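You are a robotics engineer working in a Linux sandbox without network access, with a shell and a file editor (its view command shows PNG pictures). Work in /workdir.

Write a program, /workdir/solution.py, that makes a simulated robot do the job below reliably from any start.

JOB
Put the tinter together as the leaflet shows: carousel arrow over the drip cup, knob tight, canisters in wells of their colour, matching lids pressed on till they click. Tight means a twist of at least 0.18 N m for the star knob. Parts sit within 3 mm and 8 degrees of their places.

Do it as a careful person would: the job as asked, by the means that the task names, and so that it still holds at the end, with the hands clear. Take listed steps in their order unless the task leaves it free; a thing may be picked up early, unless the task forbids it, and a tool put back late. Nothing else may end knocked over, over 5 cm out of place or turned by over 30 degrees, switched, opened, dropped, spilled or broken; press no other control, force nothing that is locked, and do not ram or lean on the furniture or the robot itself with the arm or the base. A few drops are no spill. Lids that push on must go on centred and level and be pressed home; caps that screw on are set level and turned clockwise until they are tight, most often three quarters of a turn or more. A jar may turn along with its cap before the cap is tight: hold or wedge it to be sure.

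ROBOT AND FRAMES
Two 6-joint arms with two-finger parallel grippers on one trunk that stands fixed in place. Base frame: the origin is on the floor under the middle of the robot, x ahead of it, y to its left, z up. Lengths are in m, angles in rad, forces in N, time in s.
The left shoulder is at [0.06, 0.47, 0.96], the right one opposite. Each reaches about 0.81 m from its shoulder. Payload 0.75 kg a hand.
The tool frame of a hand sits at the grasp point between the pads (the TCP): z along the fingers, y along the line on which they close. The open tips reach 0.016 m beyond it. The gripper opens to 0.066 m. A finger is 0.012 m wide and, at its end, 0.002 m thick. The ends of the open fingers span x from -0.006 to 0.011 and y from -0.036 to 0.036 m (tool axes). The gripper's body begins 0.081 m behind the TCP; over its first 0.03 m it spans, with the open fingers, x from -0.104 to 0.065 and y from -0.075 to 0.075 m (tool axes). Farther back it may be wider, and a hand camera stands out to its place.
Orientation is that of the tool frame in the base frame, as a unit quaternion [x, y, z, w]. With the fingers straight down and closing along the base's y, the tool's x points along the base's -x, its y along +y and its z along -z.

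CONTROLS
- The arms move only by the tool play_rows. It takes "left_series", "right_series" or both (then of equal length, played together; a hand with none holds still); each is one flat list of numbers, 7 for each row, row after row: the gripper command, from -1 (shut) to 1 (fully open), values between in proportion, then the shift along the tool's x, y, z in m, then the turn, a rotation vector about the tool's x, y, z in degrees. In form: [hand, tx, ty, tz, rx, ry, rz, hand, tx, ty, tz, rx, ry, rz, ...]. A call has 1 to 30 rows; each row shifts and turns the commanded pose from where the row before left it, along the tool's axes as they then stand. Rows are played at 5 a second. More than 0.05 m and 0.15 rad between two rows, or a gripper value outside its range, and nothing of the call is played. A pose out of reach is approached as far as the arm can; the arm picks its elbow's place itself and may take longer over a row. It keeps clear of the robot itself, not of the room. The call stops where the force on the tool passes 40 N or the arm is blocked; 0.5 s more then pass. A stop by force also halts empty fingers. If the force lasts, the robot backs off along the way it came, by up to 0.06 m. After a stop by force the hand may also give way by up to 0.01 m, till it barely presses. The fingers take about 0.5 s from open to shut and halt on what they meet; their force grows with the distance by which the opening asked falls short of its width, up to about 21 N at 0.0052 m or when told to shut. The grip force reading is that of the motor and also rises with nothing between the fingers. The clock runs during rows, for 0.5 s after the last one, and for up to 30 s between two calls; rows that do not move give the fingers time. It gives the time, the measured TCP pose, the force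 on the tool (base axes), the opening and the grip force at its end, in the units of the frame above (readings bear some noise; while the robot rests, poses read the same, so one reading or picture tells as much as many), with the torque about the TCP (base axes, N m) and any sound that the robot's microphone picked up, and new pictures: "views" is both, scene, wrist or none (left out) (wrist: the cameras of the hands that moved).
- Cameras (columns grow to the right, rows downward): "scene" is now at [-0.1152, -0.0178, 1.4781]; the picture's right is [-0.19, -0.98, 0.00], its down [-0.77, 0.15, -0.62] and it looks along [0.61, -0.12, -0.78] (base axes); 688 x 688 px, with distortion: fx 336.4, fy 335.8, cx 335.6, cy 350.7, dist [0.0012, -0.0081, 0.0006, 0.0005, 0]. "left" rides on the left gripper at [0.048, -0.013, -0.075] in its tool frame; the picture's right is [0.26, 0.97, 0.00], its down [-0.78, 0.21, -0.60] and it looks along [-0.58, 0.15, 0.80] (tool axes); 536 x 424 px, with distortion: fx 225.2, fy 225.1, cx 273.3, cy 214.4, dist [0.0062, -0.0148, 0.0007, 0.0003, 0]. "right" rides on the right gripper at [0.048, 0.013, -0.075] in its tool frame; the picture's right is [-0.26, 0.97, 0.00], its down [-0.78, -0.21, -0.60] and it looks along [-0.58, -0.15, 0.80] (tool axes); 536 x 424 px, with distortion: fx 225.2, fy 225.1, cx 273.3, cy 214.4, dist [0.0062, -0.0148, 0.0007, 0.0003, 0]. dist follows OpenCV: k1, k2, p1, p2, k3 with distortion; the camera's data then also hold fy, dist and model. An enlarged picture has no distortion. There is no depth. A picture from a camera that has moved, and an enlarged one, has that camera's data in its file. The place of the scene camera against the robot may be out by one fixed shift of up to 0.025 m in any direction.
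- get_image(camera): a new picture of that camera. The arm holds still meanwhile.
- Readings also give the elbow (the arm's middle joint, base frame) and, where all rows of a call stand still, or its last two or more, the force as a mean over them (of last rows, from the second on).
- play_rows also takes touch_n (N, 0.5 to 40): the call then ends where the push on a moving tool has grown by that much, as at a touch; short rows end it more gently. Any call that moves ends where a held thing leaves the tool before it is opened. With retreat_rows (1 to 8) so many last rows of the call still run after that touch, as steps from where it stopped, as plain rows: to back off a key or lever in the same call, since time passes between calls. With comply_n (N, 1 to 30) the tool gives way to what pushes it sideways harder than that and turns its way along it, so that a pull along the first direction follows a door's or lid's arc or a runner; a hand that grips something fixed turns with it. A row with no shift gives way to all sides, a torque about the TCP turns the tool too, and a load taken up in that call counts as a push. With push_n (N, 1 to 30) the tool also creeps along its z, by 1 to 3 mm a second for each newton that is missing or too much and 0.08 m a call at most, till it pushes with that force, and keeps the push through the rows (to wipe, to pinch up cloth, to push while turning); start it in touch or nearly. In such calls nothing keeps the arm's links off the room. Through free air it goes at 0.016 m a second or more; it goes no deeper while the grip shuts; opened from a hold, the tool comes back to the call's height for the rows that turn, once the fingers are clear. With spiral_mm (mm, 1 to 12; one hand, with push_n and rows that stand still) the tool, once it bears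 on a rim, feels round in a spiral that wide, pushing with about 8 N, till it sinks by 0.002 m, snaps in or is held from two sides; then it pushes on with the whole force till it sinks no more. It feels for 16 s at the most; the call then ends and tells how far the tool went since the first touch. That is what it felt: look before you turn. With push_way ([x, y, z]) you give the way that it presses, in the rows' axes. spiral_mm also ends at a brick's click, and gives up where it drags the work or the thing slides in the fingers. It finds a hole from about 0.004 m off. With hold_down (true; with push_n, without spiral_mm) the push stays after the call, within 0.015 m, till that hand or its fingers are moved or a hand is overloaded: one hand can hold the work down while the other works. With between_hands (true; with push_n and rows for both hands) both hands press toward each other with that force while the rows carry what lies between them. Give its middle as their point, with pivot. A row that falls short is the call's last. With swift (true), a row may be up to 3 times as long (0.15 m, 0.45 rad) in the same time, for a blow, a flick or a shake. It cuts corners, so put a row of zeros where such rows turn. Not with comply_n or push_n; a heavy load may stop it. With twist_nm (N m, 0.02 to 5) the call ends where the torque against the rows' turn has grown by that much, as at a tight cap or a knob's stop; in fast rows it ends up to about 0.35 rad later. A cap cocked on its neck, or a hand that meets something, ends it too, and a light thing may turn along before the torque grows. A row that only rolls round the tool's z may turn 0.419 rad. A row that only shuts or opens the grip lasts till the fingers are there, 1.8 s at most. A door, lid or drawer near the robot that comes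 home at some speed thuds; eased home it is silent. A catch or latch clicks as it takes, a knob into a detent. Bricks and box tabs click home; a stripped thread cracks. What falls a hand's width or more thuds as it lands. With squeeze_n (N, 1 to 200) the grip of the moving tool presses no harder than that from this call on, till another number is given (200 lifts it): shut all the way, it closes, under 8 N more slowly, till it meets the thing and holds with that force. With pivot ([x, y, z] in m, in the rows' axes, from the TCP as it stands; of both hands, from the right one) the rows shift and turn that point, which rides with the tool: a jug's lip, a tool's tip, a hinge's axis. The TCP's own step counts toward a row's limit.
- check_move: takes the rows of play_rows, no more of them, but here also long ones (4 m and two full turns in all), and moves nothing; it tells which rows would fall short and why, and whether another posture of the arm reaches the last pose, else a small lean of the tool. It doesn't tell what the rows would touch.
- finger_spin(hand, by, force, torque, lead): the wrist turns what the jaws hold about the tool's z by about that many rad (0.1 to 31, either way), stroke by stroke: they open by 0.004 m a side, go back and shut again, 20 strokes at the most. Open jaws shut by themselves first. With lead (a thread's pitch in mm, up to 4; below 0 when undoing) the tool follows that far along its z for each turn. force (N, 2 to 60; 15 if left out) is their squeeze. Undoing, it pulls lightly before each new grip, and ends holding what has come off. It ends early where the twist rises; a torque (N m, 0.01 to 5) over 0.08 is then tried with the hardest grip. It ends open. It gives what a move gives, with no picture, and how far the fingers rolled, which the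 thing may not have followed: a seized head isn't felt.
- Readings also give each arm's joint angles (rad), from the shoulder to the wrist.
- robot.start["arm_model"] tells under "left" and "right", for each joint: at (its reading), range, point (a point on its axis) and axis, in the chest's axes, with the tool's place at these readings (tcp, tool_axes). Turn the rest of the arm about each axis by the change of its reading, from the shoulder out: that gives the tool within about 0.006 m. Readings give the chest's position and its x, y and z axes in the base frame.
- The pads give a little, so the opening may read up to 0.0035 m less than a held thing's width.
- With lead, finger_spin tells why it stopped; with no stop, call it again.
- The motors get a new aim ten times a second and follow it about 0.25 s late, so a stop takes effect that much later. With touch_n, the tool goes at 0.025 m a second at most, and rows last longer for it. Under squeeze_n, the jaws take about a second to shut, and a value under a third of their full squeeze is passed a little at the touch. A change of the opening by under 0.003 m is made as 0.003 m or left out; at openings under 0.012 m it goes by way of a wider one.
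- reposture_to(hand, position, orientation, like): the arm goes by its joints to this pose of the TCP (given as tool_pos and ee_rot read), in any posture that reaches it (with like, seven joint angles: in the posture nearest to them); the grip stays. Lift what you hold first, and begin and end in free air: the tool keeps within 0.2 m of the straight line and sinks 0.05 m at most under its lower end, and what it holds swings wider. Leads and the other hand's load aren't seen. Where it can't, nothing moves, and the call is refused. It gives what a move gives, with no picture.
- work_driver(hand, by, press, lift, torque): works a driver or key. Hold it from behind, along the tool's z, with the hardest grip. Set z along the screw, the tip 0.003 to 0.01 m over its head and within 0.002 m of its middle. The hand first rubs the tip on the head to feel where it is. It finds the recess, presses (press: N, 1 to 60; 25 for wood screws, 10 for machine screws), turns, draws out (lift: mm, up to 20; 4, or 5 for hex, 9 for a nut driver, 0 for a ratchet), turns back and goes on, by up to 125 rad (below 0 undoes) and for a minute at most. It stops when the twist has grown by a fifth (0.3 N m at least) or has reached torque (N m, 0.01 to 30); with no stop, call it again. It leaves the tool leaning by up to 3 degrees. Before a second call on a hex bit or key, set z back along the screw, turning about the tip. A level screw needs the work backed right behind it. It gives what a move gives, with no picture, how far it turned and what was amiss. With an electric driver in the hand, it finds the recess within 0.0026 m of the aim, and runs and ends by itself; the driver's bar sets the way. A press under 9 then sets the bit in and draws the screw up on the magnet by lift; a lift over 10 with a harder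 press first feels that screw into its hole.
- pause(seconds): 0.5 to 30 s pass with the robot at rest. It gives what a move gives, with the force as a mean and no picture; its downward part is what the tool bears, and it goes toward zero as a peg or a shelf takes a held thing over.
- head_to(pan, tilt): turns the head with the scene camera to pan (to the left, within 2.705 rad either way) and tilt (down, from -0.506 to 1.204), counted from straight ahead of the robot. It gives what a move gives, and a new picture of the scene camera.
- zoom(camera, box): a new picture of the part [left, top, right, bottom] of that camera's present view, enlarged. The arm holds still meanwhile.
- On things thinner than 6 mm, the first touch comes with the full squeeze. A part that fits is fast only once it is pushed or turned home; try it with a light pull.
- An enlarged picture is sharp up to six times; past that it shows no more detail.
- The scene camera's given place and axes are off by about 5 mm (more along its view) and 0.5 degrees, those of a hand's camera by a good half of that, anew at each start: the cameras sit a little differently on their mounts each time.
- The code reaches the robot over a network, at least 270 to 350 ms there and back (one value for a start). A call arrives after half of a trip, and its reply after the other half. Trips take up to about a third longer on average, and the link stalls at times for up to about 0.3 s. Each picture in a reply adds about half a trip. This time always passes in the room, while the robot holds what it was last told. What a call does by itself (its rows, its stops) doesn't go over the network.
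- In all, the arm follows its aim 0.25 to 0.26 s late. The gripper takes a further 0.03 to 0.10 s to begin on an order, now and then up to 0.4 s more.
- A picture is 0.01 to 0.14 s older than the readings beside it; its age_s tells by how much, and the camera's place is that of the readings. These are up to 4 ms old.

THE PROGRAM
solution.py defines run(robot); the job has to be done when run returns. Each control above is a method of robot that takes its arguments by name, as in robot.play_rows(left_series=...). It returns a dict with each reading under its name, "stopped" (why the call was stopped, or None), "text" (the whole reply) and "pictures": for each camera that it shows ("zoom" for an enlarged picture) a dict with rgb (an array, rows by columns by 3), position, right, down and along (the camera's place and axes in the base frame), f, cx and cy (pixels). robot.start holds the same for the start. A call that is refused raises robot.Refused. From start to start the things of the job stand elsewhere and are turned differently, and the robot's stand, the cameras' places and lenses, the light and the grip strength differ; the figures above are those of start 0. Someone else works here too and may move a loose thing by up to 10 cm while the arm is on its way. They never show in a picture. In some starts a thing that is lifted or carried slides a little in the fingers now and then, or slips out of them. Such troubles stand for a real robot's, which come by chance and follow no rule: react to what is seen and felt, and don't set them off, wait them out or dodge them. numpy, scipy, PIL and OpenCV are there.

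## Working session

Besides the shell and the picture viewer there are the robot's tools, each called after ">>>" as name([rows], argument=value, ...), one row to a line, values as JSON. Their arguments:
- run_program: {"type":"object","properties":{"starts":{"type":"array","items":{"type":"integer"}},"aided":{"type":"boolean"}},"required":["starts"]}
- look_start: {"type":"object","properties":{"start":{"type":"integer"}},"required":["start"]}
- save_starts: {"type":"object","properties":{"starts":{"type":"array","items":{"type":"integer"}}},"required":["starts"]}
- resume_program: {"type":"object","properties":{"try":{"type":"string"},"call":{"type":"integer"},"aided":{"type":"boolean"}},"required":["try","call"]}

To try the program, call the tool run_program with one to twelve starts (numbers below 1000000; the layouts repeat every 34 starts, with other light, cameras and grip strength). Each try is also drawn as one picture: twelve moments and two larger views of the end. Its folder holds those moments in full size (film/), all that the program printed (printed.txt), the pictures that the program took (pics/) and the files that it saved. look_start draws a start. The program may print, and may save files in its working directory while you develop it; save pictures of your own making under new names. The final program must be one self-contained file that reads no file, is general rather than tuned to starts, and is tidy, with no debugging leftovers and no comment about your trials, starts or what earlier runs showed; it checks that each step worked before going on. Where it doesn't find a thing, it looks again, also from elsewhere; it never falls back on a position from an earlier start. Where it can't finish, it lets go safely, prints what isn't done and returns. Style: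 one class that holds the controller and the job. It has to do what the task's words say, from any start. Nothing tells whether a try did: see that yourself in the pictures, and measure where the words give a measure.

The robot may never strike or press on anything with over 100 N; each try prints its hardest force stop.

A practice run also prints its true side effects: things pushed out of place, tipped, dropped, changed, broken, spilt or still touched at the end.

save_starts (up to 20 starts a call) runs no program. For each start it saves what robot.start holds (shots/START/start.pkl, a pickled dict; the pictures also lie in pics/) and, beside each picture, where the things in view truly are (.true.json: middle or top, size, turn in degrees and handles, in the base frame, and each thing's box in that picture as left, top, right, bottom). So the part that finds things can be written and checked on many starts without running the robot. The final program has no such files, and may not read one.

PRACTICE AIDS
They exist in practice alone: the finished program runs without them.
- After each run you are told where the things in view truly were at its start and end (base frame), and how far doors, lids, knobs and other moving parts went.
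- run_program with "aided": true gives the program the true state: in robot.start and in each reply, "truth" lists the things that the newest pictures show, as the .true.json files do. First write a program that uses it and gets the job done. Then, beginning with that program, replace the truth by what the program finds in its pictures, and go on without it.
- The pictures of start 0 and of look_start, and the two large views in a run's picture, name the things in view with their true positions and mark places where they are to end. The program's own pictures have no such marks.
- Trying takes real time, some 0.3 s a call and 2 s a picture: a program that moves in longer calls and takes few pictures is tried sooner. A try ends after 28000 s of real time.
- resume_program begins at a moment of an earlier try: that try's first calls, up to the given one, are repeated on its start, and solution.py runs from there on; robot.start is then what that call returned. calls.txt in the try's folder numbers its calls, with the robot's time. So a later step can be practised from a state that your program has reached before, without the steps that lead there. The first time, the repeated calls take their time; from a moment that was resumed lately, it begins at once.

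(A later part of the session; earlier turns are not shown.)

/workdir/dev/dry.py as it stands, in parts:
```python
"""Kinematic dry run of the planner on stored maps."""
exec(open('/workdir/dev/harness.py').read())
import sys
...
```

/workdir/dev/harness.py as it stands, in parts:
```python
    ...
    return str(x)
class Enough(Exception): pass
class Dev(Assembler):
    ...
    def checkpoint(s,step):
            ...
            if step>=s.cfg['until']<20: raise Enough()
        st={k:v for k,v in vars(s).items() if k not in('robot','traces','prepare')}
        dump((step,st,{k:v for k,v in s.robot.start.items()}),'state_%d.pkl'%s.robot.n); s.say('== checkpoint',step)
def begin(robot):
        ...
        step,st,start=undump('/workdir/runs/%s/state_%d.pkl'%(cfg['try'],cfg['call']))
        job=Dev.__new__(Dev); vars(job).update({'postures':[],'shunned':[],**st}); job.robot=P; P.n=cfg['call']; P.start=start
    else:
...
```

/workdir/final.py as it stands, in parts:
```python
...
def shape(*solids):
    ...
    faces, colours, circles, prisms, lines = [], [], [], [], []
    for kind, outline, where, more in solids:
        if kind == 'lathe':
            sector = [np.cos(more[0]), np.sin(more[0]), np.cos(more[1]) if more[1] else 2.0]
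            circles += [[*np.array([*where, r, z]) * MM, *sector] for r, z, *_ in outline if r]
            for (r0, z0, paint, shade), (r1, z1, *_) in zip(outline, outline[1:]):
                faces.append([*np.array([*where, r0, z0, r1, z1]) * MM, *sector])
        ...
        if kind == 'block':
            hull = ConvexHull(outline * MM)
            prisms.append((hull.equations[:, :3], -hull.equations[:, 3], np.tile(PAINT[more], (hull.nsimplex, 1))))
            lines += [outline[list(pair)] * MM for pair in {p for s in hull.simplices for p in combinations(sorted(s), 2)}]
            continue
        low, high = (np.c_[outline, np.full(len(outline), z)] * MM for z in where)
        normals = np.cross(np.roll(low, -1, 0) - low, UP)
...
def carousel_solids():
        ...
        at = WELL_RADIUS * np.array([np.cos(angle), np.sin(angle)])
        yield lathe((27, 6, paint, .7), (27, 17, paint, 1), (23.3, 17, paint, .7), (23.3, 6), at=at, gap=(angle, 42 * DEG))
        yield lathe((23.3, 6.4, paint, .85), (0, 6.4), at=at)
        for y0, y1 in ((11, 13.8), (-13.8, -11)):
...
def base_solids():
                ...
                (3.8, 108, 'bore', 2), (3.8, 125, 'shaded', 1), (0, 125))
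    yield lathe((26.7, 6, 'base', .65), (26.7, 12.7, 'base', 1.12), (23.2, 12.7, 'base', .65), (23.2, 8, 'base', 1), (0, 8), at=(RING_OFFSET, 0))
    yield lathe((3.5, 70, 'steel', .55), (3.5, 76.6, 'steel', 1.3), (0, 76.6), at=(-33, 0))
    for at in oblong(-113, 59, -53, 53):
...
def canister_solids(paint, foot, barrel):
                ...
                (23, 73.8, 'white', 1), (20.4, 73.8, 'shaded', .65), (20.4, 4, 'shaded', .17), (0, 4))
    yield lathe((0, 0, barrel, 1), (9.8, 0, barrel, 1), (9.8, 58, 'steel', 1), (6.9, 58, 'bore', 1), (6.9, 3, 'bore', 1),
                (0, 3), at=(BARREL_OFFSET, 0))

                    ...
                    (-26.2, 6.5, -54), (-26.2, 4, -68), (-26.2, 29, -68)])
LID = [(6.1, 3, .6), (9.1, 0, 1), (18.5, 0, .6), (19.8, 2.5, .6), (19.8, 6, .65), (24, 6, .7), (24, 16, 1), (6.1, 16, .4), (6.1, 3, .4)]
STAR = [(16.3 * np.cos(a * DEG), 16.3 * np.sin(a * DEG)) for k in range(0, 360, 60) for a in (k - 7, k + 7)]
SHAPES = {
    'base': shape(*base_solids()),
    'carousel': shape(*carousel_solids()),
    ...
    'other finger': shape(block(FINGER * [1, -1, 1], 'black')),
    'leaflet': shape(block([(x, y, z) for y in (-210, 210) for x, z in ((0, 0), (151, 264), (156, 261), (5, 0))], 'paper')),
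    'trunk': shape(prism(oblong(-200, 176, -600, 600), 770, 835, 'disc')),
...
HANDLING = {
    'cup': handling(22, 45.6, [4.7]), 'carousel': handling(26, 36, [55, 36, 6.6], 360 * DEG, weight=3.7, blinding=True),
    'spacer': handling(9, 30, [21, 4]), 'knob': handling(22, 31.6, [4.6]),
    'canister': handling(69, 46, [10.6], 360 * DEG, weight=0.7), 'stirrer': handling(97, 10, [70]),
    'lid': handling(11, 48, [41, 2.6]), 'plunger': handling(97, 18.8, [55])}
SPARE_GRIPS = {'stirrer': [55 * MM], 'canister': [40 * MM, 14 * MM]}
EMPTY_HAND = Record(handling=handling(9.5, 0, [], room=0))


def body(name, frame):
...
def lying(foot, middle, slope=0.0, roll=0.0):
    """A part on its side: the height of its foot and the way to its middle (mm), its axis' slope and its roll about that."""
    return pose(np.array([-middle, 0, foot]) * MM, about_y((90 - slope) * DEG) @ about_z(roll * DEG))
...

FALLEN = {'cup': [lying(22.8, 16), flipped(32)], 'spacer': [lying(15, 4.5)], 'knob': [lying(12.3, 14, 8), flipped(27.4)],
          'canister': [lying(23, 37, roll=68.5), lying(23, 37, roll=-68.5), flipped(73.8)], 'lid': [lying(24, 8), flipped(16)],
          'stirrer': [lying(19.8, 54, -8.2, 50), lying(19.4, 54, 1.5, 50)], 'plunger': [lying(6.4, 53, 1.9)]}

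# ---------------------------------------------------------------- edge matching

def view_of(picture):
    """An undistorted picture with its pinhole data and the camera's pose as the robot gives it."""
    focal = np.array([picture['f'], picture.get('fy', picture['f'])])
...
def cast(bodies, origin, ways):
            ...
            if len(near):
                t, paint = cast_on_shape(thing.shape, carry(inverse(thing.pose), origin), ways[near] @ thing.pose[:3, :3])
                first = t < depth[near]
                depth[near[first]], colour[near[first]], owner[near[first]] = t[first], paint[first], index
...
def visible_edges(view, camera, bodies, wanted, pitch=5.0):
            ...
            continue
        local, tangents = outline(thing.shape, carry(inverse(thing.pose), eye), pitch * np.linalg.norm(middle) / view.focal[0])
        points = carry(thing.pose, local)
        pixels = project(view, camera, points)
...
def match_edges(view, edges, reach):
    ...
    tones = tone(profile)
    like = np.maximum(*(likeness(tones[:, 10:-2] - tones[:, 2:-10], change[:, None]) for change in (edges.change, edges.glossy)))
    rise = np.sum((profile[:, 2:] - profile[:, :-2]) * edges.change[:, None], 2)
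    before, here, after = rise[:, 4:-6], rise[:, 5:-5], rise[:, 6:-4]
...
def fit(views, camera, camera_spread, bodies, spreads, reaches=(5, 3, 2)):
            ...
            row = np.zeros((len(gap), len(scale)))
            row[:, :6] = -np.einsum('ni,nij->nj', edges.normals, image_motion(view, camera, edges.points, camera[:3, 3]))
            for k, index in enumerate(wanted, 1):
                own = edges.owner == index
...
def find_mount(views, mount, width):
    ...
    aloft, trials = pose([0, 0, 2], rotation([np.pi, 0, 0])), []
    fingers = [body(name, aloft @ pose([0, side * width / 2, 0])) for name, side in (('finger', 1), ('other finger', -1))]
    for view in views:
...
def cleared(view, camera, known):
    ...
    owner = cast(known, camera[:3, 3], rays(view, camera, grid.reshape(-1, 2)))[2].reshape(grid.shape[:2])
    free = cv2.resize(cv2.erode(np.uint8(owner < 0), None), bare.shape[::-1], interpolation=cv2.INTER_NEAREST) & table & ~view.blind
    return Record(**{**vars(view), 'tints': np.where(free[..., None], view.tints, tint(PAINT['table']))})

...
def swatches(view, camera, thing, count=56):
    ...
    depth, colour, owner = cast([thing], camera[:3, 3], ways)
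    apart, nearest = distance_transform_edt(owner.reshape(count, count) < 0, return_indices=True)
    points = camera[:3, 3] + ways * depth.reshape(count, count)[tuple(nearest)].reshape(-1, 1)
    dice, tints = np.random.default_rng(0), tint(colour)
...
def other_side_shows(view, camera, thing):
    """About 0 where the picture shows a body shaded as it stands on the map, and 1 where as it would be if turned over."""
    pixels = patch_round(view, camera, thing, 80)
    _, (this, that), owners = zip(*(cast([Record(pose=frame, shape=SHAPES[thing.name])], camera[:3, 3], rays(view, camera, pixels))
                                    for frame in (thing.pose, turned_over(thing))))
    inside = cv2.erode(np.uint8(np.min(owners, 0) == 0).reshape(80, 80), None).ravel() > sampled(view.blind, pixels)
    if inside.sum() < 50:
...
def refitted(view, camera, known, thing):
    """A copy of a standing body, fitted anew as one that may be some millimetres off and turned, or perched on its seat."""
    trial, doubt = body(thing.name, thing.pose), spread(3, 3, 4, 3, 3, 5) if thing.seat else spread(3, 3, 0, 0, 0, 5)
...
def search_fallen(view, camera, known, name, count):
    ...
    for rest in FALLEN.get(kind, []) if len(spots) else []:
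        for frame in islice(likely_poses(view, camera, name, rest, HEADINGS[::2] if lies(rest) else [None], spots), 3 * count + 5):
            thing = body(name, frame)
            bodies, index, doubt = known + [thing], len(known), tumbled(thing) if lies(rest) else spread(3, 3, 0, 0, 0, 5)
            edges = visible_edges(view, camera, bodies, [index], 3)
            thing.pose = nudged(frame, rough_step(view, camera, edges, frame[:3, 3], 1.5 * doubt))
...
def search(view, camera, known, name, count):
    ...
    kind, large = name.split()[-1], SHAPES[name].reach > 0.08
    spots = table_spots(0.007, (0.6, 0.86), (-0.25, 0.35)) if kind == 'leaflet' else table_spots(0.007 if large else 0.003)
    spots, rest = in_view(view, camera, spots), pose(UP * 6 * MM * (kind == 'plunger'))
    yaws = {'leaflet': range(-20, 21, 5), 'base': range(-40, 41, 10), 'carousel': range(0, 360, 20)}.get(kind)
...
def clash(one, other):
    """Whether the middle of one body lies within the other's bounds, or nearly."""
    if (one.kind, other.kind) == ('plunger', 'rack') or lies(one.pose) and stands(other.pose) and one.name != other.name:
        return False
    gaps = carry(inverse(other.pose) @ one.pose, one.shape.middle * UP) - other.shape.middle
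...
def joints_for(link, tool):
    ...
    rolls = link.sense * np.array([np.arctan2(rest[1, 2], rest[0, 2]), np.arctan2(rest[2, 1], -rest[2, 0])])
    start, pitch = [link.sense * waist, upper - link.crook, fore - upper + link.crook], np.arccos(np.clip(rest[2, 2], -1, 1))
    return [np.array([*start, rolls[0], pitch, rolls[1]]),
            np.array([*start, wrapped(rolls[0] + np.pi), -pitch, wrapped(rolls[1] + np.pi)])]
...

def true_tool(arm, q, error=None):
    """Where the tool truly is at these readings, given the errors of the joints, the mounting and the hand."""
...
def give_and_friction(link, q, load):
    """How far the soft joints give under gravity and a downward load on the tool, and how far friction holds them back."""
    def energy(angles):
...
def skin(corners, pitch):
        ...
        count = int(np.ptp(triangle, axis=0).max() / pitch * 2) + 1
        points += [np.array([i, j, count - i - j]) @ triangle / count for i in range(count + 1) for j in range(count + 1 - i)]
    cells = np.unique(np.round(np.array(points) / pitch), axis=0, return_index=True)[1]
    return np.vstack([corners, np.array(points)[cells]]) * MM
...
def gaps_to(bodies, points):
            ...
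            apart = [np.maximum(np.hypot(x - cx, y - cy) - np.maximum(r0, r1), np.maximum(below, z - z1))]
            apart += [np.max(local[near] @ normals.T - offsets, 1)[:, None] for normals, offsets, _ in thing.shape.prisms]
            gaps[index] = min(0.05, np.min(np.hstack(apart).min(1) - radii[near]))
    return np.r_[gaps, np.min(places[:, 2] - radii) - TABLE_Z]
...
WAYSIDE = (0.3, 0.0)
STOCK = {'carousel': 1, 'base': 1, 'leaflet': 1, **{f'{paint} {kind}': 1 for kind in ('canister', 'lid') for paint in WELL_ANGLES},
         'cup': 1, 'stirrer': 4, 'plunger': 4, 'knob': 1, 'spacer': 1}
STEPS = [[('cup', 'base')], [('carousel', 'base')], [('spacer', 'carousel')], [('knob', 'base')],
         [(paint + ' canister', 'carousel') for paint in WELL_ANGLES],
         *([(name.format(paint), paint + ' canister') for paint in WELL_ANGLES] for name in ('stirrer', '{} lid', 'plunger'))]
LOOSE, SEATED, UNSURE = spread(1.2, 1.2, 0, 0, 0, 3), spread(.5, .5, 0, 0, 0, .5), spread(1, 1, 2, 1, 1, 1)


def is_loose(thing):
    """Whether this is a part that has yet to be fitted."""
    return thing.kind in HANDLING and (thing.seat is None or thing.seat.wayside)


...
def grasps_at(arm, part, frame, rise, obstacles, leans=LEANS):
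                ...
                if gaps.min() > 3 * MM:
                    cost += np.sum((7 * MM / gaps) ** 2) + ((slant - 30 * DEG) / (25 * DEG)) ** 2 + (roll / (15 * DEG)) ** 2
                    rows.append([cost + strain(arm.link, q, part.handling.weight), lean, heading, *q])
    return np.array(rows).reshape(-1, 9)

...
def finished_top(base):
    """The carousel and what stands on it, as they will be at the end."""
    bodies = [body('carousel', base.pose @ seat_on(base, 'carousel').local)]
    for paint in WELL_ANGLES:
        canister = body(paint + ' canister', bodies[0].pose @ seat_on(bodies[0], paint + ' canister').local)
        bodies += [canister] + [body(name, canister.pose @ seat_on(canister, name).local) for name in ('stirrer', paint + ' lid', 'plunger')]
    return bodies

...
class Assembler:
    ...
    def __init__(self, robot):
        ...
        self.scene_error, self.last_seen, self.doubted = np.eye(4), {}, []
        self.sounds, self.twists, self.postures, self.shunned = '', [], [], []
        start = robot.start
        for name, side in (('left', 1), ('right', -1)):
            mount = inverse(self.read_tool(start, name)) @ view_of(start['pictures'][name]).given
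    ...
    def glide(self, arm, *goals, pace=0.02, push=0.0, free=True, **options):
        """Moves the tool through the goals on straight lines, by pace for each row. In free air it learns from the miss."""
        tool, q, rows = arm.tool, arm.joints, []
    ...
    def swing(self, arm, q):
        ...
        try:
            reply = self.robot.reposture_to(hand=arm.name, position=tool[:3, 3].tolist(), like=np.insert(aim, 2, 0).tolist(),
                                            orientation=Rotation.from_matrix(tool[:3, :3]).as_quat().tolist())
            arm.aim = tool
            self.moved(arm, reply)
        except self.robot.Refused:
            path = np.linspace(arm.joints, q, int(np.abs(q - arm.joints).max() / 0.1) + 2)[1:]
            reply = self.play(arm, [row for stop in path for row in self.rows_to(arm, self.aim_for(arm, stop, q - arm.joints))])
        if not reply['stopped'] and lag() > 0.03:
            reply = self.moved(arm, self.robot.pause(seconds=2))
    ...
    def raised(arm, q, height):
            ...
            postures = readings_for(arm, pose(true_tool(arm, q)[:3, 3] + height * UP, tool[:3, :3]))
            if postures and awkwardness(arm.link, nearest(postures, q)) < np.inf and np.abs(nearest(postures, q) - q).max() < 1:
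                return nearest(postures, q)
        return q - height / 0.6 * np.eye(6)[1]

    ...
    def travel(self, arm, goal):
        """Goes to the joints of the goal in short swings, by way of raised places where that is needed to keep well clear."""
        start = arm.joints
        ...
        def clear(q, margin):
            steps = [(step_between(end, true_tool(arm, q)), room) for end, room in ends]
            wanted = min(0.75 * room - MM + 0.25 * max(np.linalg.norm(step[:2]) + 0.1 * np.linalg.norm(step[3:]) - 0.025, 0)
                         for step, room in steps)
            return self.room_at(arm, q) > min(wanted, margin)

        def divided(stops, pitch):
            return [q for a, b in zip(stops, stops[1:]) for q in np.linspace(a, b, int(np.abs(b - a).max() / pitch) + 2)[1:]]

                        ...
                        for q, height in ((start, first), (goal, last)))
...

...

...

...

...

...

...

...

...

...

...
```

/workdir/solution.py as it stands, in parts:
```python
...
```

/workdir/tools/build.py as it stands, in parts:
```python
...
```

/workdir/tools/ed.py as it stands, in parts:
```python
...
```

```bash
cd /workdir && cat > /tmp/wrap.py <<'E'
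exec(open('/workdir/tools/ed.py').read())
# shapes
sub('b_','''    for kind, outline, where, more in solids:
        if kind == 'lathe':
            sector = [np.cos(more[0]), np.sin(more[0]), np.cos(more[1]) if more[1] else 2.0]
            circles += [[*np.array([*where, r, z]) * MM, *sector] for r, z, *_ in outline if r]
            for (r0, z0, paint, shade), (r1, z1, *_) in zip(outline, outline[1:]):''','''    for kind, corners, where, more in solids:
        if kind == 'lathe':
            sector = [np.cos(more[0]), np.sin(more[0]), np.cos(more[1]) if more[1] else 2.0]
            circles += [[*np.array([*where, r, z]) * MM, *sector] for r, z, *_ in corners if r]
            for (r0, z0, paint, shade), (r1, z1, *_) in zip(corners, corners[1:]):''')
sub('b_','hull = ConvexHull(outline * MM)','hull = ConvexHull(corners * MM)')
sub('b_','''            lines += [outline[list(pair)] * MM for pair in {p for s in hull.simplices for p in combinations(sorted(s), 2)}]
''','''            pairs = {pair for triangle in hull.simplices for pair in combinations(sorted(triangle), 2)}
            lines += [corners[list(pair)] * MM for pair in pairs]
''')
sub('b_','np.c_[outline, np.full(len(outline), z)]','np.c_[corners, np.full(len(corners), z)]')
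sub('b_',"(23.3, 17, paint, .7), (23.3, 6), at=at, gap=(angle, 42 * DEG))","(23.3, 17, paint, .7), (23.3, 6),\n                    at=at, gap=(angle, 42 * DEG))")
sub('b_',"(23.2, 8, 'base', 1), (0, 8), at=(RING_OFFSET, 0))","(23.2, 8, 'base', 1),\n                (0, 8), at=(RING_OFFSET, 0))")
sub('b_',"""(6.9, 58, 'bore', 1), (6.9, 3, 'bore', 1),
                (0, 3), at""","""(6.9, 58, 'bore', 1),
                (6.9, 3, 'bore', 1), (0, 3), at""")
sub('b_',"(24, 16, 1), (6.1, 16, .4), (6.1, 3, .4)]","(24, 16, 1),\n       (6.1, 16, .4), (6.1, 3, .4)]")
sub('b_',"""shape(block([(x, y, z) for y in (-210, 210) for x, z in ((0, 0), (151, 264), (156, 261), (5, 0))], 'paper')),""","shape(block(LEAFLET, 'paper')),")
sub('b_',"SHAPES = {\n","LEAFLET = [(x, y, z) for y in (-210, 210) for x, z in ((0, 0), (151, 264), (156, 261), (5, 0))]\nSHAPES = {\n")
sub('b_',"A part on its side: the height of its foot and the way to its middle (mm), its axis' slope and its roll about that.","A part on its side: its foot's height and the way to its middle (mm), its axis' slope and its roll about that.")
sub('b_','''FALLEN = {'cup': [lying(22.8, 16), flipped(32)], 'spacer': [lying(15, 4.5)], 'knob': [lying(12.3, 14, 8), flipped(27.4)],
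          'canister': [lying(23, 37, roll=68.5), lying(23, 37, roll=-68.5), flipped(73.8)], 'lid': [lying(24, 8), flipped(16)],
          'stirrer': [lying(19.8, 54, -8.2, 50), lying(19.4, 54, 1.5, 50)], 'plunger': [lying(6.4, 53, 1.9)]}''','''FALLEN = {
    'cup': [lying(22.8, 16), flipped(32)],
    'spacer': [lying(15, 4.5)],
    'knob': [lying(12.3, 14, 8), flipped(27.4)],
    'canister': [lying(23, 37, roll=68.5), lying(23, 37, roll=-68.5), flipped(73.8)],
    'stirrer': [lying(19.8, 54, -8.2, 50), lying(19.4, 54, 1.5, 50)],
    'lid': [lying(24, 8), flipped(16)],
    'plunger': [lying(6.4, 53, 1.9)]}''')
sub('b_','''    'cup': handling(22, 45.6, [4.7]), 'carousel': handling(26, 36, [55, 36, 6.6], 360 * DEG, weight=3.7, blinding=True),
    'spacer': handling(9, 30, [21, 4]), 'knob': handling(22, 31.6, [4.6]),
    'canister': handling(69, 46, [10.6], 360 * DEG, weight=0.7), 'stirrer': handling(97, 10, [70]),
    'lid': handling(11, 48, [41, 2.6]), 'plunger': handling(97, 18.8, [55])}''','''    'cup': handling(22, 45.6, [4.7]),
    'carousel': handling(26, 36, [55, 36, 6.6], 360 * DEG, weight=3.7, blinding=True),
    'spacer': handling(9, 30, [21, 4]),
    'knob': handling(22, 31.6, [4.6]),
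    'canister': handling(69, 46, [10.6], 360 * DEG, weight=0.7),
    'stirrer': handling(97, 10, [70]),
    'lid': handling(11, 48, [41, 2.6]),
    'plunger': handling(97, 18.8, [55])}''')
# vision
sub('c_','''                t, paint = cast_on_shape(thing.shape, carry(inverse(thing.pose), origin), ways[near] @ thing.pose[:3, :3])
''','''                eye = carry(inverse(thing.pose), origin)
                t, paint = cast_on_shape(thing.shape, eye, ways[near] @ thing.pose[:3, :3])
''')
sub('c_','''        local, tangents = outline(thing.shape, carry(inverse(thing.pose), eye), pitch * np.linalg.norm(middle) / view.focal[0])
''','''        spacing = pitch * np.linalg.norm(middle) / view.focal[0]
        local, tangents = outline(thing.shape, carry(inverse(thing.pose), eye), spacing)
''')
sub('c_','''    like = np.maximum(*(likeness(tones[:, 10:-2] - tones[:, 2:-10], change[:, None]) for change in (edges.change, edges.glossy)))
''','''    seen = tones[:, 10:-2] - tones[:, 2:-10]
    like = np.maximum(likeness(seen, edges.change[:, None]), likeness(seen, edges.glossy[:, None]))
''')
sub('c_','''            row[:, :6] = -np.einsum('ni,nij->nj', edges.normals, image_motion(view, camera, edges.points, camera[:3, 3]))
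''','''            motion = image_motion(view, camera, edges.points, camera[:3, 3])
            row[:, :6] = -np.einsum('ni,nij->nj', edges.normals, motion)
''')
sub('c_',"""[body(name, aloft @ pose([0, side * width / 2, 0])) for name, side in (('finger', 1), ('other finger', -1))]""","""[body('finger', aloft @ pose([0, width / 2, 0])), body('other finger', aloft @ pose([0, -width / 2, 0]))]""")
# search
sub('d_','''    free = cv2.resize(cv2.erode(np.uint8(owner < 0), None), bare.shape[::-1], interpolation=cv2.INTER_NEAREST) & table & ~view.blind
''','''    vacant = cv2.resize(cv2.erode(np.uint8(owner < 0), None), bare.shape[::-1], interpolation=cv2.INTER_NEAREST)
    free = vacant & table & ~view.blind
''')
sub('d_','''    apart, nearest = distance_transform_edt''','''    apart, closest = distance_transform_edt''')
sub('d_','[tuple(nearest)]','[tuple(closest)]')
sub('d_',"About 0 where the picture shows a body shaded as it stands on the map, and 1 where as it would be if turned over.","About 0 where the picture shows a body shaded as it stands on the map, and 1 where as if turned over.")
sub('d_','''    _, (this, that), owners = zip(*(cast([Record(pose=frame, shape=SHAPES[thing.name])], camera[:3, 3], rays(view, camera, pixels))
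                                    for frame in (thing.pose, turned_over(thing))))
''','''    sides = [Record(pose=frame, shape=SHAPES[thing.name]) for frame in (thing.pose, turned_over(thing))]
    _, (this, that), owners = zip(*(cast([side], camera[:3, 3], rays(view, camera, pixels)) for side in sides))
''')
sub('d_',"A copy of a standing body, fitted anew as one that may be some millimetres off and turned, or perched on its seat.","A copy of a standing body, fitted anew as one that may be a little off and turned, or perched on its seat.")
sub('d_','''        for frame in islice(likely_poses(view, camera, name, rest, HEADINGS[::2] if lies(rest) else [None], spots), 3 * count + 5):
            thing = body(name, frame)
            bodies, index, doubt = known + [thing], len(known), tumbled(thing) if lies(rest) else spread(3, 3, 0, 0, 0, 5)
''','''        frames = likely_poses(view, camera, name, rest, HEADINGS[::2] if lies(rest) else [None], spots)
        for frame in islice(frames, 3 * count + 5):
            thing = body(name, frame)
            bodies, index = known + [thing], len(known)
            doubt = tumbled(thing) if lies(rest) else spread(3, 3, 0, 0, 0, 5)
''')
sub('d_','''    spots = table_spots(0.007, (0.6, 0.86), (-0.25, 0.35)) if kind == 'leaflet' else table_spots(0.007 if large else 0.003)
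''','''    pitch = 0.007 if large else 0.003
    spots = table_spots(pitch, (0.6, 0.86), (-0.25, 0.35)) if kind == 'leaflet' else table_spots(pitch)
''')
sub('d_','''    if (one.kind, other.kind) == ('plunger', 'rack') or lies(one.pose) and stands(other.pose) and one.name != other.name:
''','''    lies_beside = lies(one.pose) and stands(other.pose) and one.name != other.name
    if lies_beside or (one.kind, other.kind) == ('plunger', 'rack'):
''')
# arm
sub('e_','''    start, pitch = [link.sense * waist, upper - link.crook, fore - upper + link.crook], np.arccos(np.clip(rest[2, 2], -1, 1))
''','''    start = [link.sense * waist, upper - link.crook, fore - upper + link.crook]
    pitch = np.arccos(np.clip(rest[2, 2], -1, 1))
''')
sub('e_',"How far the soft joints give under gravity and a downward load on the tool, and how far friction holds them back.","How far the soft joints give under gravity and a load on the tool, and how far friction holds them back.")
sub('e_',"@ triangle / count for i in range(count + 1) for j in range(count + 1 - i)]","@ triangle / count\n                   for i in range(count + 1) for j in range(count + 1 - i)]")
sub('e_',"- offsets, 1)[:, None] for normals, offsets, _ in thing.shape.prisms]","- offsets, 1)[:, None]\n                      for normals, offsets, _ in thing.shape.prisms]")
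# plan
sub('f_',"""'leaflet': 1, **{f'{paint} {kind}': 1""","""'leaflet': 1,\n         **{f'{paint} {kind}': 1""")
sub('f_','''STEPS = [[('cup', 'base')], [('carousel', 'base')], [('spacer', 'carousel')], [('knob', 'base')],
         [(paint + ' canister', 'carousel') for paint in WELL_ANGLES],
         *([(name.format(paint), paint + ' canister') for paint in WELL_ANGLES] for name in ('stirrer', '{} lid', 'plunger'))]
''','''STEPS = [
    [('cup', 'base')],
    [('carousel', 'base')],
    [('spacer', 'carousel')],
    [('knob', 'base')],
    [(paint + ' canister', 'carousel') for paint in WELL_ANGLES],
    [('stirrer', paint + ' canister') for paint in WELL_ANGLES],
    [(paint + ' lid', paint + ' canister') for paint in WELL_ANGLES],
    [('plunger', paint + ' canister') for paint in WELL_ANGLES]]
''')
sub('f_','''                    cost += np.sum((7 * MM / gaps) ** 2) + ((slant - 30 * DEG) / (25 * DEG)) ** 2 + (roll / (15 * DEG)) ** 2
                    rows.append([cost + strain(arm.link, q, part.handling.weight), lean, heading, *q])
''','''                    cost += np.sum((7 * MM / gaps) ** 2) + strain(arm.link, q, part.handling.weight)
                    cost += ((slant - 30 * DEG) / (25 * DEG)) ** 2 + (roll / (15 * DEG)) ** 2
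                    rows.append([cost, lean, heading, *q])
''')
sub('f_','''    bodies = [body('carousel', base.pose @ seat_on(base, 'carousel').local)]
    for paint in WELL_ANGLES:
        canister = body(paint + ' canister', bodies[0].pose @ seat_on(bodies[0], paint + ' canister').local)
        bodies += [canister] + [body(name, canister.pose @ seat_on(canister, name).local) for name in ('stirrer', paint + ' lid', 'plunger')]
''','''    def seated(name, host):
        return body(name, pose_of(seat_on(host, name)))

    bodies = [seated('carousel', base)]
    for paint in WELL_ANGLES:
        canister = seated(paint + ' canister', bodies[0])
        bodies += [canister] + [seated(name, canister) for name in ('stirrer', paint + ' lid', 'plunger')]
''')
# robot
sub('g_',"Moves the tool through the goals on straight lines, by pace for each row. In free air it learns from the miss.","Moves the tool straight through the goals, by pace for each row. In free air it learns from the miss.")
sub('g_','''            reply = self.robot.reposture_to(hand=arm.name, position=tool[:3, 3].tolist(), like=np.insert(aim, 2, 0).tolist(),
                                            orientation=Rotation.from_matrix(tool[:3, :3]).as_quat().tolist())
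''','''            reply = self.robot.reposture_to(hand=arm.name, position=tool[:3, 3].tolist(),
                                            orientation=Rotation.from_matrix(tool[:3, :3]).as_quat().tolist(),
                                            like=np.insert(aim, 2, 0).tolist())
''')
sub('g_','''            path = np.linspace(arm.joints, q, int(np.abs(q - arm.joints).max() / 0.1) + 2)[1:]
            reply = self.play(arm, [row for stop in path for row in self.rows_to(arm, self.aim_for(arm, stop, q - arm.joints))])
''','''            aims = [self.aim_for(arm, stop, q - arm.joints) for stop in divided([arm.joints, q], 0.1)]
            reply = self.play(arm, [row for stop in aims for row in self.rows_to(arm, stop)])
''')
sub('g_','''        def divided(stops, pitch):
            return [q for a, b in zip(stops, stops[1:]) for q in np.linspace(a, b, int(np.abs(b - a).max() / pitch) + 2)[1:]]

''','')
sub('e_','''def true_tool(arm, q, error=None):''','''def divided(stops, pitch):
    """Joint angles on the way through the stops, the first left out, no farther apart than the pitch."""
    return [q for a, b in zip(stops, stops[1:]) for q in np.linspace(a, b, int(np.abs(b - a).max() / pitch) + 2)[1:]]


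def true_tool(arm, q, error=None):''')
sub('g_','''            if postures and awkwardness(arm.link, nearest(postures, q)) < np.inf and np.abs(nearest(postures, q) - q).max() < 1:
                return nearest(postures, q)
''','''            if postures:
                high = nearest(postures, q)
                if awkwardness(arm.link, high) < np.inf and np.abs(high - q).max() < 1:
                    return high
''')
sub('g_',"Goes to the joints of the goal in short swings, by way of raised places where that is needed to keep well clear.","Goes to the goal's joints in short swings, by way of raised places where needed to keep well clear.")
sub('g_','''            wanted = min(0.75 * room - MM + 0.25 * max(np.linalg.norm(step[:2]) + 0.1 * np.linalg.norm(step[3:]) - 0.025, 0)
                         for step, room in steps)
''','''            ways = [(np.linalg.norm(step[:2]) + 0.1 * np.linalg.norm(step[3:]), room) for step, room in steps]
            wanted = min(0.75 * room - MM + 0.25 * max(way - 0.025, 0) for way, room in ways)
''')
sub('g_',"Adds the missing things of these names that the view shows, standing or fallen, except for doubted sightings.","Adds the missing things of these names that the view shows, standing or fallen, but no doubted sighting.")
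sub('g_','''            sure = best_apart([thing for thing in found if thing.score > 0.4 or name not in self.last_seen], self.things, missing)
''','''            likely = [thing for thing in found if thing.score > 0.4 or name not in self.last_seen]
            sure = best_apart(likely, self.things, missing)
''')
sub('g_','''            self.things += [thing for thing in best_apart(found, self.things, missing)
                            if not any(np.allclose(thing.pose[:3, 2:], other.pose[:3, 2:], atol=[0.2, 0.004]) for other in doubted)]
''','''            for thing in best_apart(found, self.things, missing):
                if not any(np.allclose(thing.pose[:3, 2:], other.pose[:3, 2:], atol=[0.2, 0.004]) for other in doubted):
                    self.things.append(thing)
''')
sub('g_','''        scores = [thing.support * colour_support(view, camera, self.things, index) for index, thing in enumerate(self.things)]
        for thing, score in list(zip(self.things, scores)):
            self.say('  survey', thing.name, int(thing.seen), thing.support, score, bool(thing.seat))  # dev
            thing.excused, thing.missed = thing.excused or thing.missed, False
            if is_watched(thing) and thing.seen > 12 and score < 0.12:
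                if score < 0.02 or not thing.seat:''','''        matches = [(thing, thing.support * colour_support(view, camera, self.things, index))
                   for index, thing in enumerate(self.things)]
        for thing, match in matches:
            self.say('  survey', thing.name, int(thing.seen), thing.support, match, bool(thing.seat))  # dev
            thing.excused, thing.missed = thing.excused or thing.missed, False
            if is_watched(thing) and thing.seen > 12 and match < 0.12:
                if match < 0.02 or not thing.seat:''')
sub('g_','''            self.things.append(body('rack', upright([*np.mean(places, 0), TABLE_Z], np.arctan2(along[1], along[0]) + np.pi / 2)))
''','''            yaw = np.arctan2(along[1], along[0]) + np.pi / 2
            self.things.append(body('rack', upright([*np.mean(places, 0), TABLE_Z], yaw)))
''')
sub('g_',"Looks for a missing thing with the hands' cameras: from over its last place first, then over the rest of the table.","Looks for a missing thing with the hands' cameras: over its last place first, then all over the table.")
sub('g_',"""[(way, arm) for arm in self.arms for way in grasps_at(arm, aloft, aloft.pose, 0, self.things, LEANS[3:])]""","""[(way, arm) for arm in self.arms\n                    for way in grasps_at(arm, aloft, aloft.pose, 0, self.things, LEANS[3:])]""")
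sub('g_','''        arm.mount = find_mount([view_of(self.robot.start['pictures'][arm.name]), self.picture(arm.name)], arm.mount, arm.width)
''','''        views = [view_of(self.robot.start['pictures'][arm.name]), self.picture(arm.name)]
        arm.mount = find_mount(views, arm.mount, arm.width)
''')
sub('g_','''            thing.missed |= is_watched(thing) and thing is not arm.held and not thing.excused and thing.seen > 30 and thing.support < 0.05
''','''            if is_watched(thing) and thing is not arm.held and not thing.excused:
                thing.missed |= thing.seen > 30 and thing.support < 0.05
''')
# job
sub('h_','''        return [(arm, part, self.grasps(arm, part, part.pose, lift_for(part), self.things, LEANS if stands(part.pose) else ANY_LEAN))
                for arm in self.arms for part in parts]
''','''        def ways(arm, part):
            leans = LEANS if stands(part.pose) else ANY_LEAN
            return self.grasps(arm, part, part.pose, lift_for(part), self.things, leans)

        return [(arm, part, ways(arm, part)) for arm in self.arms for part in parts]
''')
sub('h_','''            return [perch(seat_on(host, 'plunger')) for host in self.things if host.kind == 'canister' and host not in taken]
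''','''            hosts = [host for host in self.things if host.kind == 'canister' and host not in taken]
            return [perch(seat_on(host, 'plunger')) for host in hosts]
''')
sub('h_',"Moves that lay a fallen part down elsewhere, turned so that it can be stood up from there in one of these ways.","Moves that lay a fallen part down elsewhere, turned so that it can then be stood up in one of these ways.")
sub('h_','''            onward = min(best_pair(ways, ends[name], None)[0] for name, ways in self.places_for(part, stop, STEEP_LEANS).items())
''','''            retakes = self.places_for(part, stop, STEEP_LEANS)
            onward = min(best_pair(ways, ends[name], None)[0] for name, ways in retakes.items())
''')
sub('h_','''        stops = (seat_at(upright(spot)) for room in (0.045, 0.025) for spot in self.free_spots(part, footprint(part) + room, near))
        return list(islice((move for stop in stops for move in self.moves(takes, self.places_for(part, stop), stop)), 5))
''','''        stops = (seat_at(upright(spot)) for room in (0.045, 0.025)
                 for spot in self.free_spots(part, footprint(part) + room, near))
        moves = (move for stop in stops for move in self.moves(takes, self.places_for(part, stop), stop))
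        return list(islice(moves, 5))
''')
sub('h_','''            return np.sum(np.maximum(reach - 0.48, 0) ** 3) / 0.04 + (np.sum(np.square(crowding)) + (0.12 - inland(places)) ** 2) / 0.1
''','''            hemming = np.sum(np.square(crowding)) + (0.12 - inland(places)) ** 2
            return np.sum(np.maximum(reach - 0.48, 0) ** 3) / 0.04 + hemming / 0.1
''')
sub('h_','''                        cost, way, _ = best_pair(ways, grasps_at(arm, EMPTY_HAND, pose(end), LIFT, others, SHOVING_LEANS), 2 * np.pi)
                        options += [(cost + 100 * remoteness(frame), arm, way, start, end)] * int(cost < np.inf)
''','''                        ends = grasps_at(arm, EMPTY_HAND, pose(end), LIFT, others, SHOVING_LEANS)
                        cost, way, _ = best_pair(ways, ends, 2 * np.pi)
                        if cost < np.inf:
                            options.append((cost + 100 * remoteness(frame), arm, way, start, end))
''')
sub('h_','''                costs = [grasps_at(arm, part, part.pose, LIFT, self.things + top)[:, 0].min(initial=99) for arm in self.arms]
                if gap < 0.012 or min(costs) > 3:''','''                ways = np.vstack([grasps_at(arm, part, part.pose, LIFT, self.things + top) for arm in self.arms])
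                if gap < 0.012 or np.all(ways[:, 0] > 3):''')
sub('h_','''        """Lowers the held part through a mouth; tells if it went in. Where it catches, it is lifted and aimed at the
        likeliest place that is left, allowing for how far off the arm tends to land and for the way a rim has tipped it."""''','''        """Lowers the held part through a mouth; tells if it went in.

        Where it catches, it is lifted and aimed at the likeliest place that is left, allowing for how far off the
        arm tends to land and for the way a rim has tipped it."""''')
sub('h_','''            grip = arm.grip
            if self.glide(arm, over(mouth + 2 * MM, aside), over(mouth - 6 * MM, aside), pace=3 * MM, free=False)['stopped']:
''','''            grip, goals = arm.grip, [over(mouth + height * MM, aside) for height in (2, -6)]
            if self.glide(arm, *goals, pace=3 * MM, free=False)['stopped']:
''')
sub('h_',"""arm, way) for arm, _, ways in self.takes([lid]) for way in ways]""","""arm, way)\n                for arm, _, ways in self.takes([lid]) for way in ways]""")
sub('h_',"After a mishap: puts back what the hand holds, or failing that sets it down where it is, and lifts the hand clear.","After a mishap: puts back what the hand holds, or else sets it down where it is, and lifts the hand clear.")
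sub('h_',"Fits the parts of one step of the leaflet. After a mishap it maps the table anew and goes on with the next.","Fits the parts of one step of the leaflet; after a mishap it maps the table anew and takes the next part.")
E
python /tmp/wrap.py && python tools/build.py && python tools/lint.py | grep -v shadows; awk 'length>120 {print FNR": "$0}' final.py
```

```text
2069 lines, longest 120
unused top ['run', '_']
unused methods ['__init__']
undefined self set()
unread attrs set() {'token'}
UNDEFINED in lathe {'at', 'gap'}
UNDEFINED in glide {'pace', 'push', 'free'}
{100: 205, 110: 96, 120: 0, 130: 0}
no docstring ['carousel_solids', 'base_solids', '__init__', 'prepare']
```

```bash
cd /workdir && python - <<'E'
exec(open('/workdir/tools/ed.py').read())
sub('g_',"""        self.sounds, self.twists, self.postures, self.shunned = '', [], [], []
""","""        self.sounds, self.twists, self.postures, self.shunned = '', [], [], []
        self.troubles = (RuntimeError, ValueError, robot.Refused)
""")
sub('h_',"except RuntimeError as mishap:","except self.troubles as mishap:",2)
sub('h_',"with suppress(RuntimeError):","with suppress(*self.troubles):")
sub('h_',"with suppress(RuntimeError, self.robot.Refused):","with suppress(*self.troubles):")
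sub('h_',"except (RuntimeError, self.robot.Refused) as trouble:\n            print(f'Giving up: {trouble}.')\n","except Exception as trouble:\n            print(f'Giving up: {trouble}.')\n            self.say('MISHAP', __import__('traceback').format_exc())  # dev\n")
sub('h_',"self.say('MISHAP', mishap)  # dev","self.say('MISHAP', mishap if type(mishap) is RuntimeError else __import__('traceback').format_exc())  # dev")
sub('h_','''    def prepare(self):
''','''    def prepare(self):
        """Maps the table and finds how the cameras and the arms truly stand."""
''')
sub('/workdir/dev/harness.py',"class Enough(Exception)","class Enough(BaseException)")
sub('/workdir/dev/harness.py',"not in('robot','traces','prepare')","not in('robot','traces','prepare','troubles')")
sub('/workdir/dev/harness.py',"job.robot=P; P.n","job.troubles=(RuntimeError,ValueError,robot.Refused); job.robot=P; P.n")
E
python tools/build.py && cat dev/dry.py | head -30; timeout 500 python dev/dry.py 3 20 2>&1 | tail -8; du -sh runs; df -h /workdir | tail -1
```

```text
2071 lines, longest 120
"""Kinematic dry run of the planner on stored maps."""
exec(open('/workdir/dev/harness.py').read())
import sys
class Dry(Assembler):
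    cfg={}; verbose=False
    def say(s,*a):
        if s.verbose or a[0]=='MISHAP': print('   ',*map(fmt,a))
        if a[0]=='  travel': s.trav.append(a[1:])
        if len(a)>7 and isinstance(a[5],str) and a[5]=='cost': s.mv.append((a[0],max(a[6],a[7]),a[-1] if isinstance(a[-1],str) else 'way'))
    def checkpoint(s,k): pass
    def prepare(s):
        if not s.named('trunk'): s.things.append(body('trunk',np.eye(4)))
        for arm in s.arms: s.park(arm)
    def survey(s):
        for arm in s.arms: s.park(arm)
    def scout(s,n): pass
    def look(s,arm,unsure=None): pass
    def glide(s,arm,*goals,**o): s.go(arm,goals[-1])
    def swing(s,arm,q): arm.joints=q; arm.parked=False; s.follow(arm); s.swings+=1
    def set_jaws(s,arm,width,**o): arm.width=width or 0.03
    def go(s,arm,tool):
        q=nearest(readings_for(arm,tool),arm.joints); s.swing(arm,q); s.swings-=1
    def take(s,arm,part,way):
        tool=part.pose@grasp_on(part,*way[1:3]); s.park(s.other(arm))
        s.travel(arm,nearest(readings_for(arm,shifted(tool,LIFT*UP)),way[3:])); s.go(arm,tool)
        arm.width=part.handling.width; arm.held,arm.grip=part,inverse(arm.tool)@part.pose
        home=part.seat or seat_at(part.pose,RACK_DEPTH*(part.kind=='plunger' and stands(part.pose)))
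        out=s.way_out(part); arm.home,part.seat=(home,0,way[3:]),None
        s.go(arm,shifted(tool,max(LIFT,home.depth+HOVER)*UP+out))
    def put(s,arm,seat,turn,like):
3 z_start139
The tinter is assembled.
   moves 24 swings 178 tight travels 0 high 3 78s [('blue lid', 2.5, 'way'), ('stroke90', 1.7, 'final'), ('green lid', 1.7, 'way'), ('plunger', 2.2, 'way')]
20 044_start258
The tinter is assembled.
   moves 24 swings 191 tight travels 0 high 3 76s [('blue lid', 2.2, 'way'), ('carousel', 8.8, 'final'), ('stroke80', 1.6, 'final'), ('green lid', 1.7, 'way'), ('plunger', 2.3, 'way')]
11G	runs
/dev/vda        252G   14G   68G  18% /
```

```bash
cd /workdir && python tools/build.py && cp final.py solution.py && grep -n -e 'open(' -e '# dev' -e 'self.say' -e 'cfg' -e 'truth' solution.py
```

```text
2071 lines, longest 120
```

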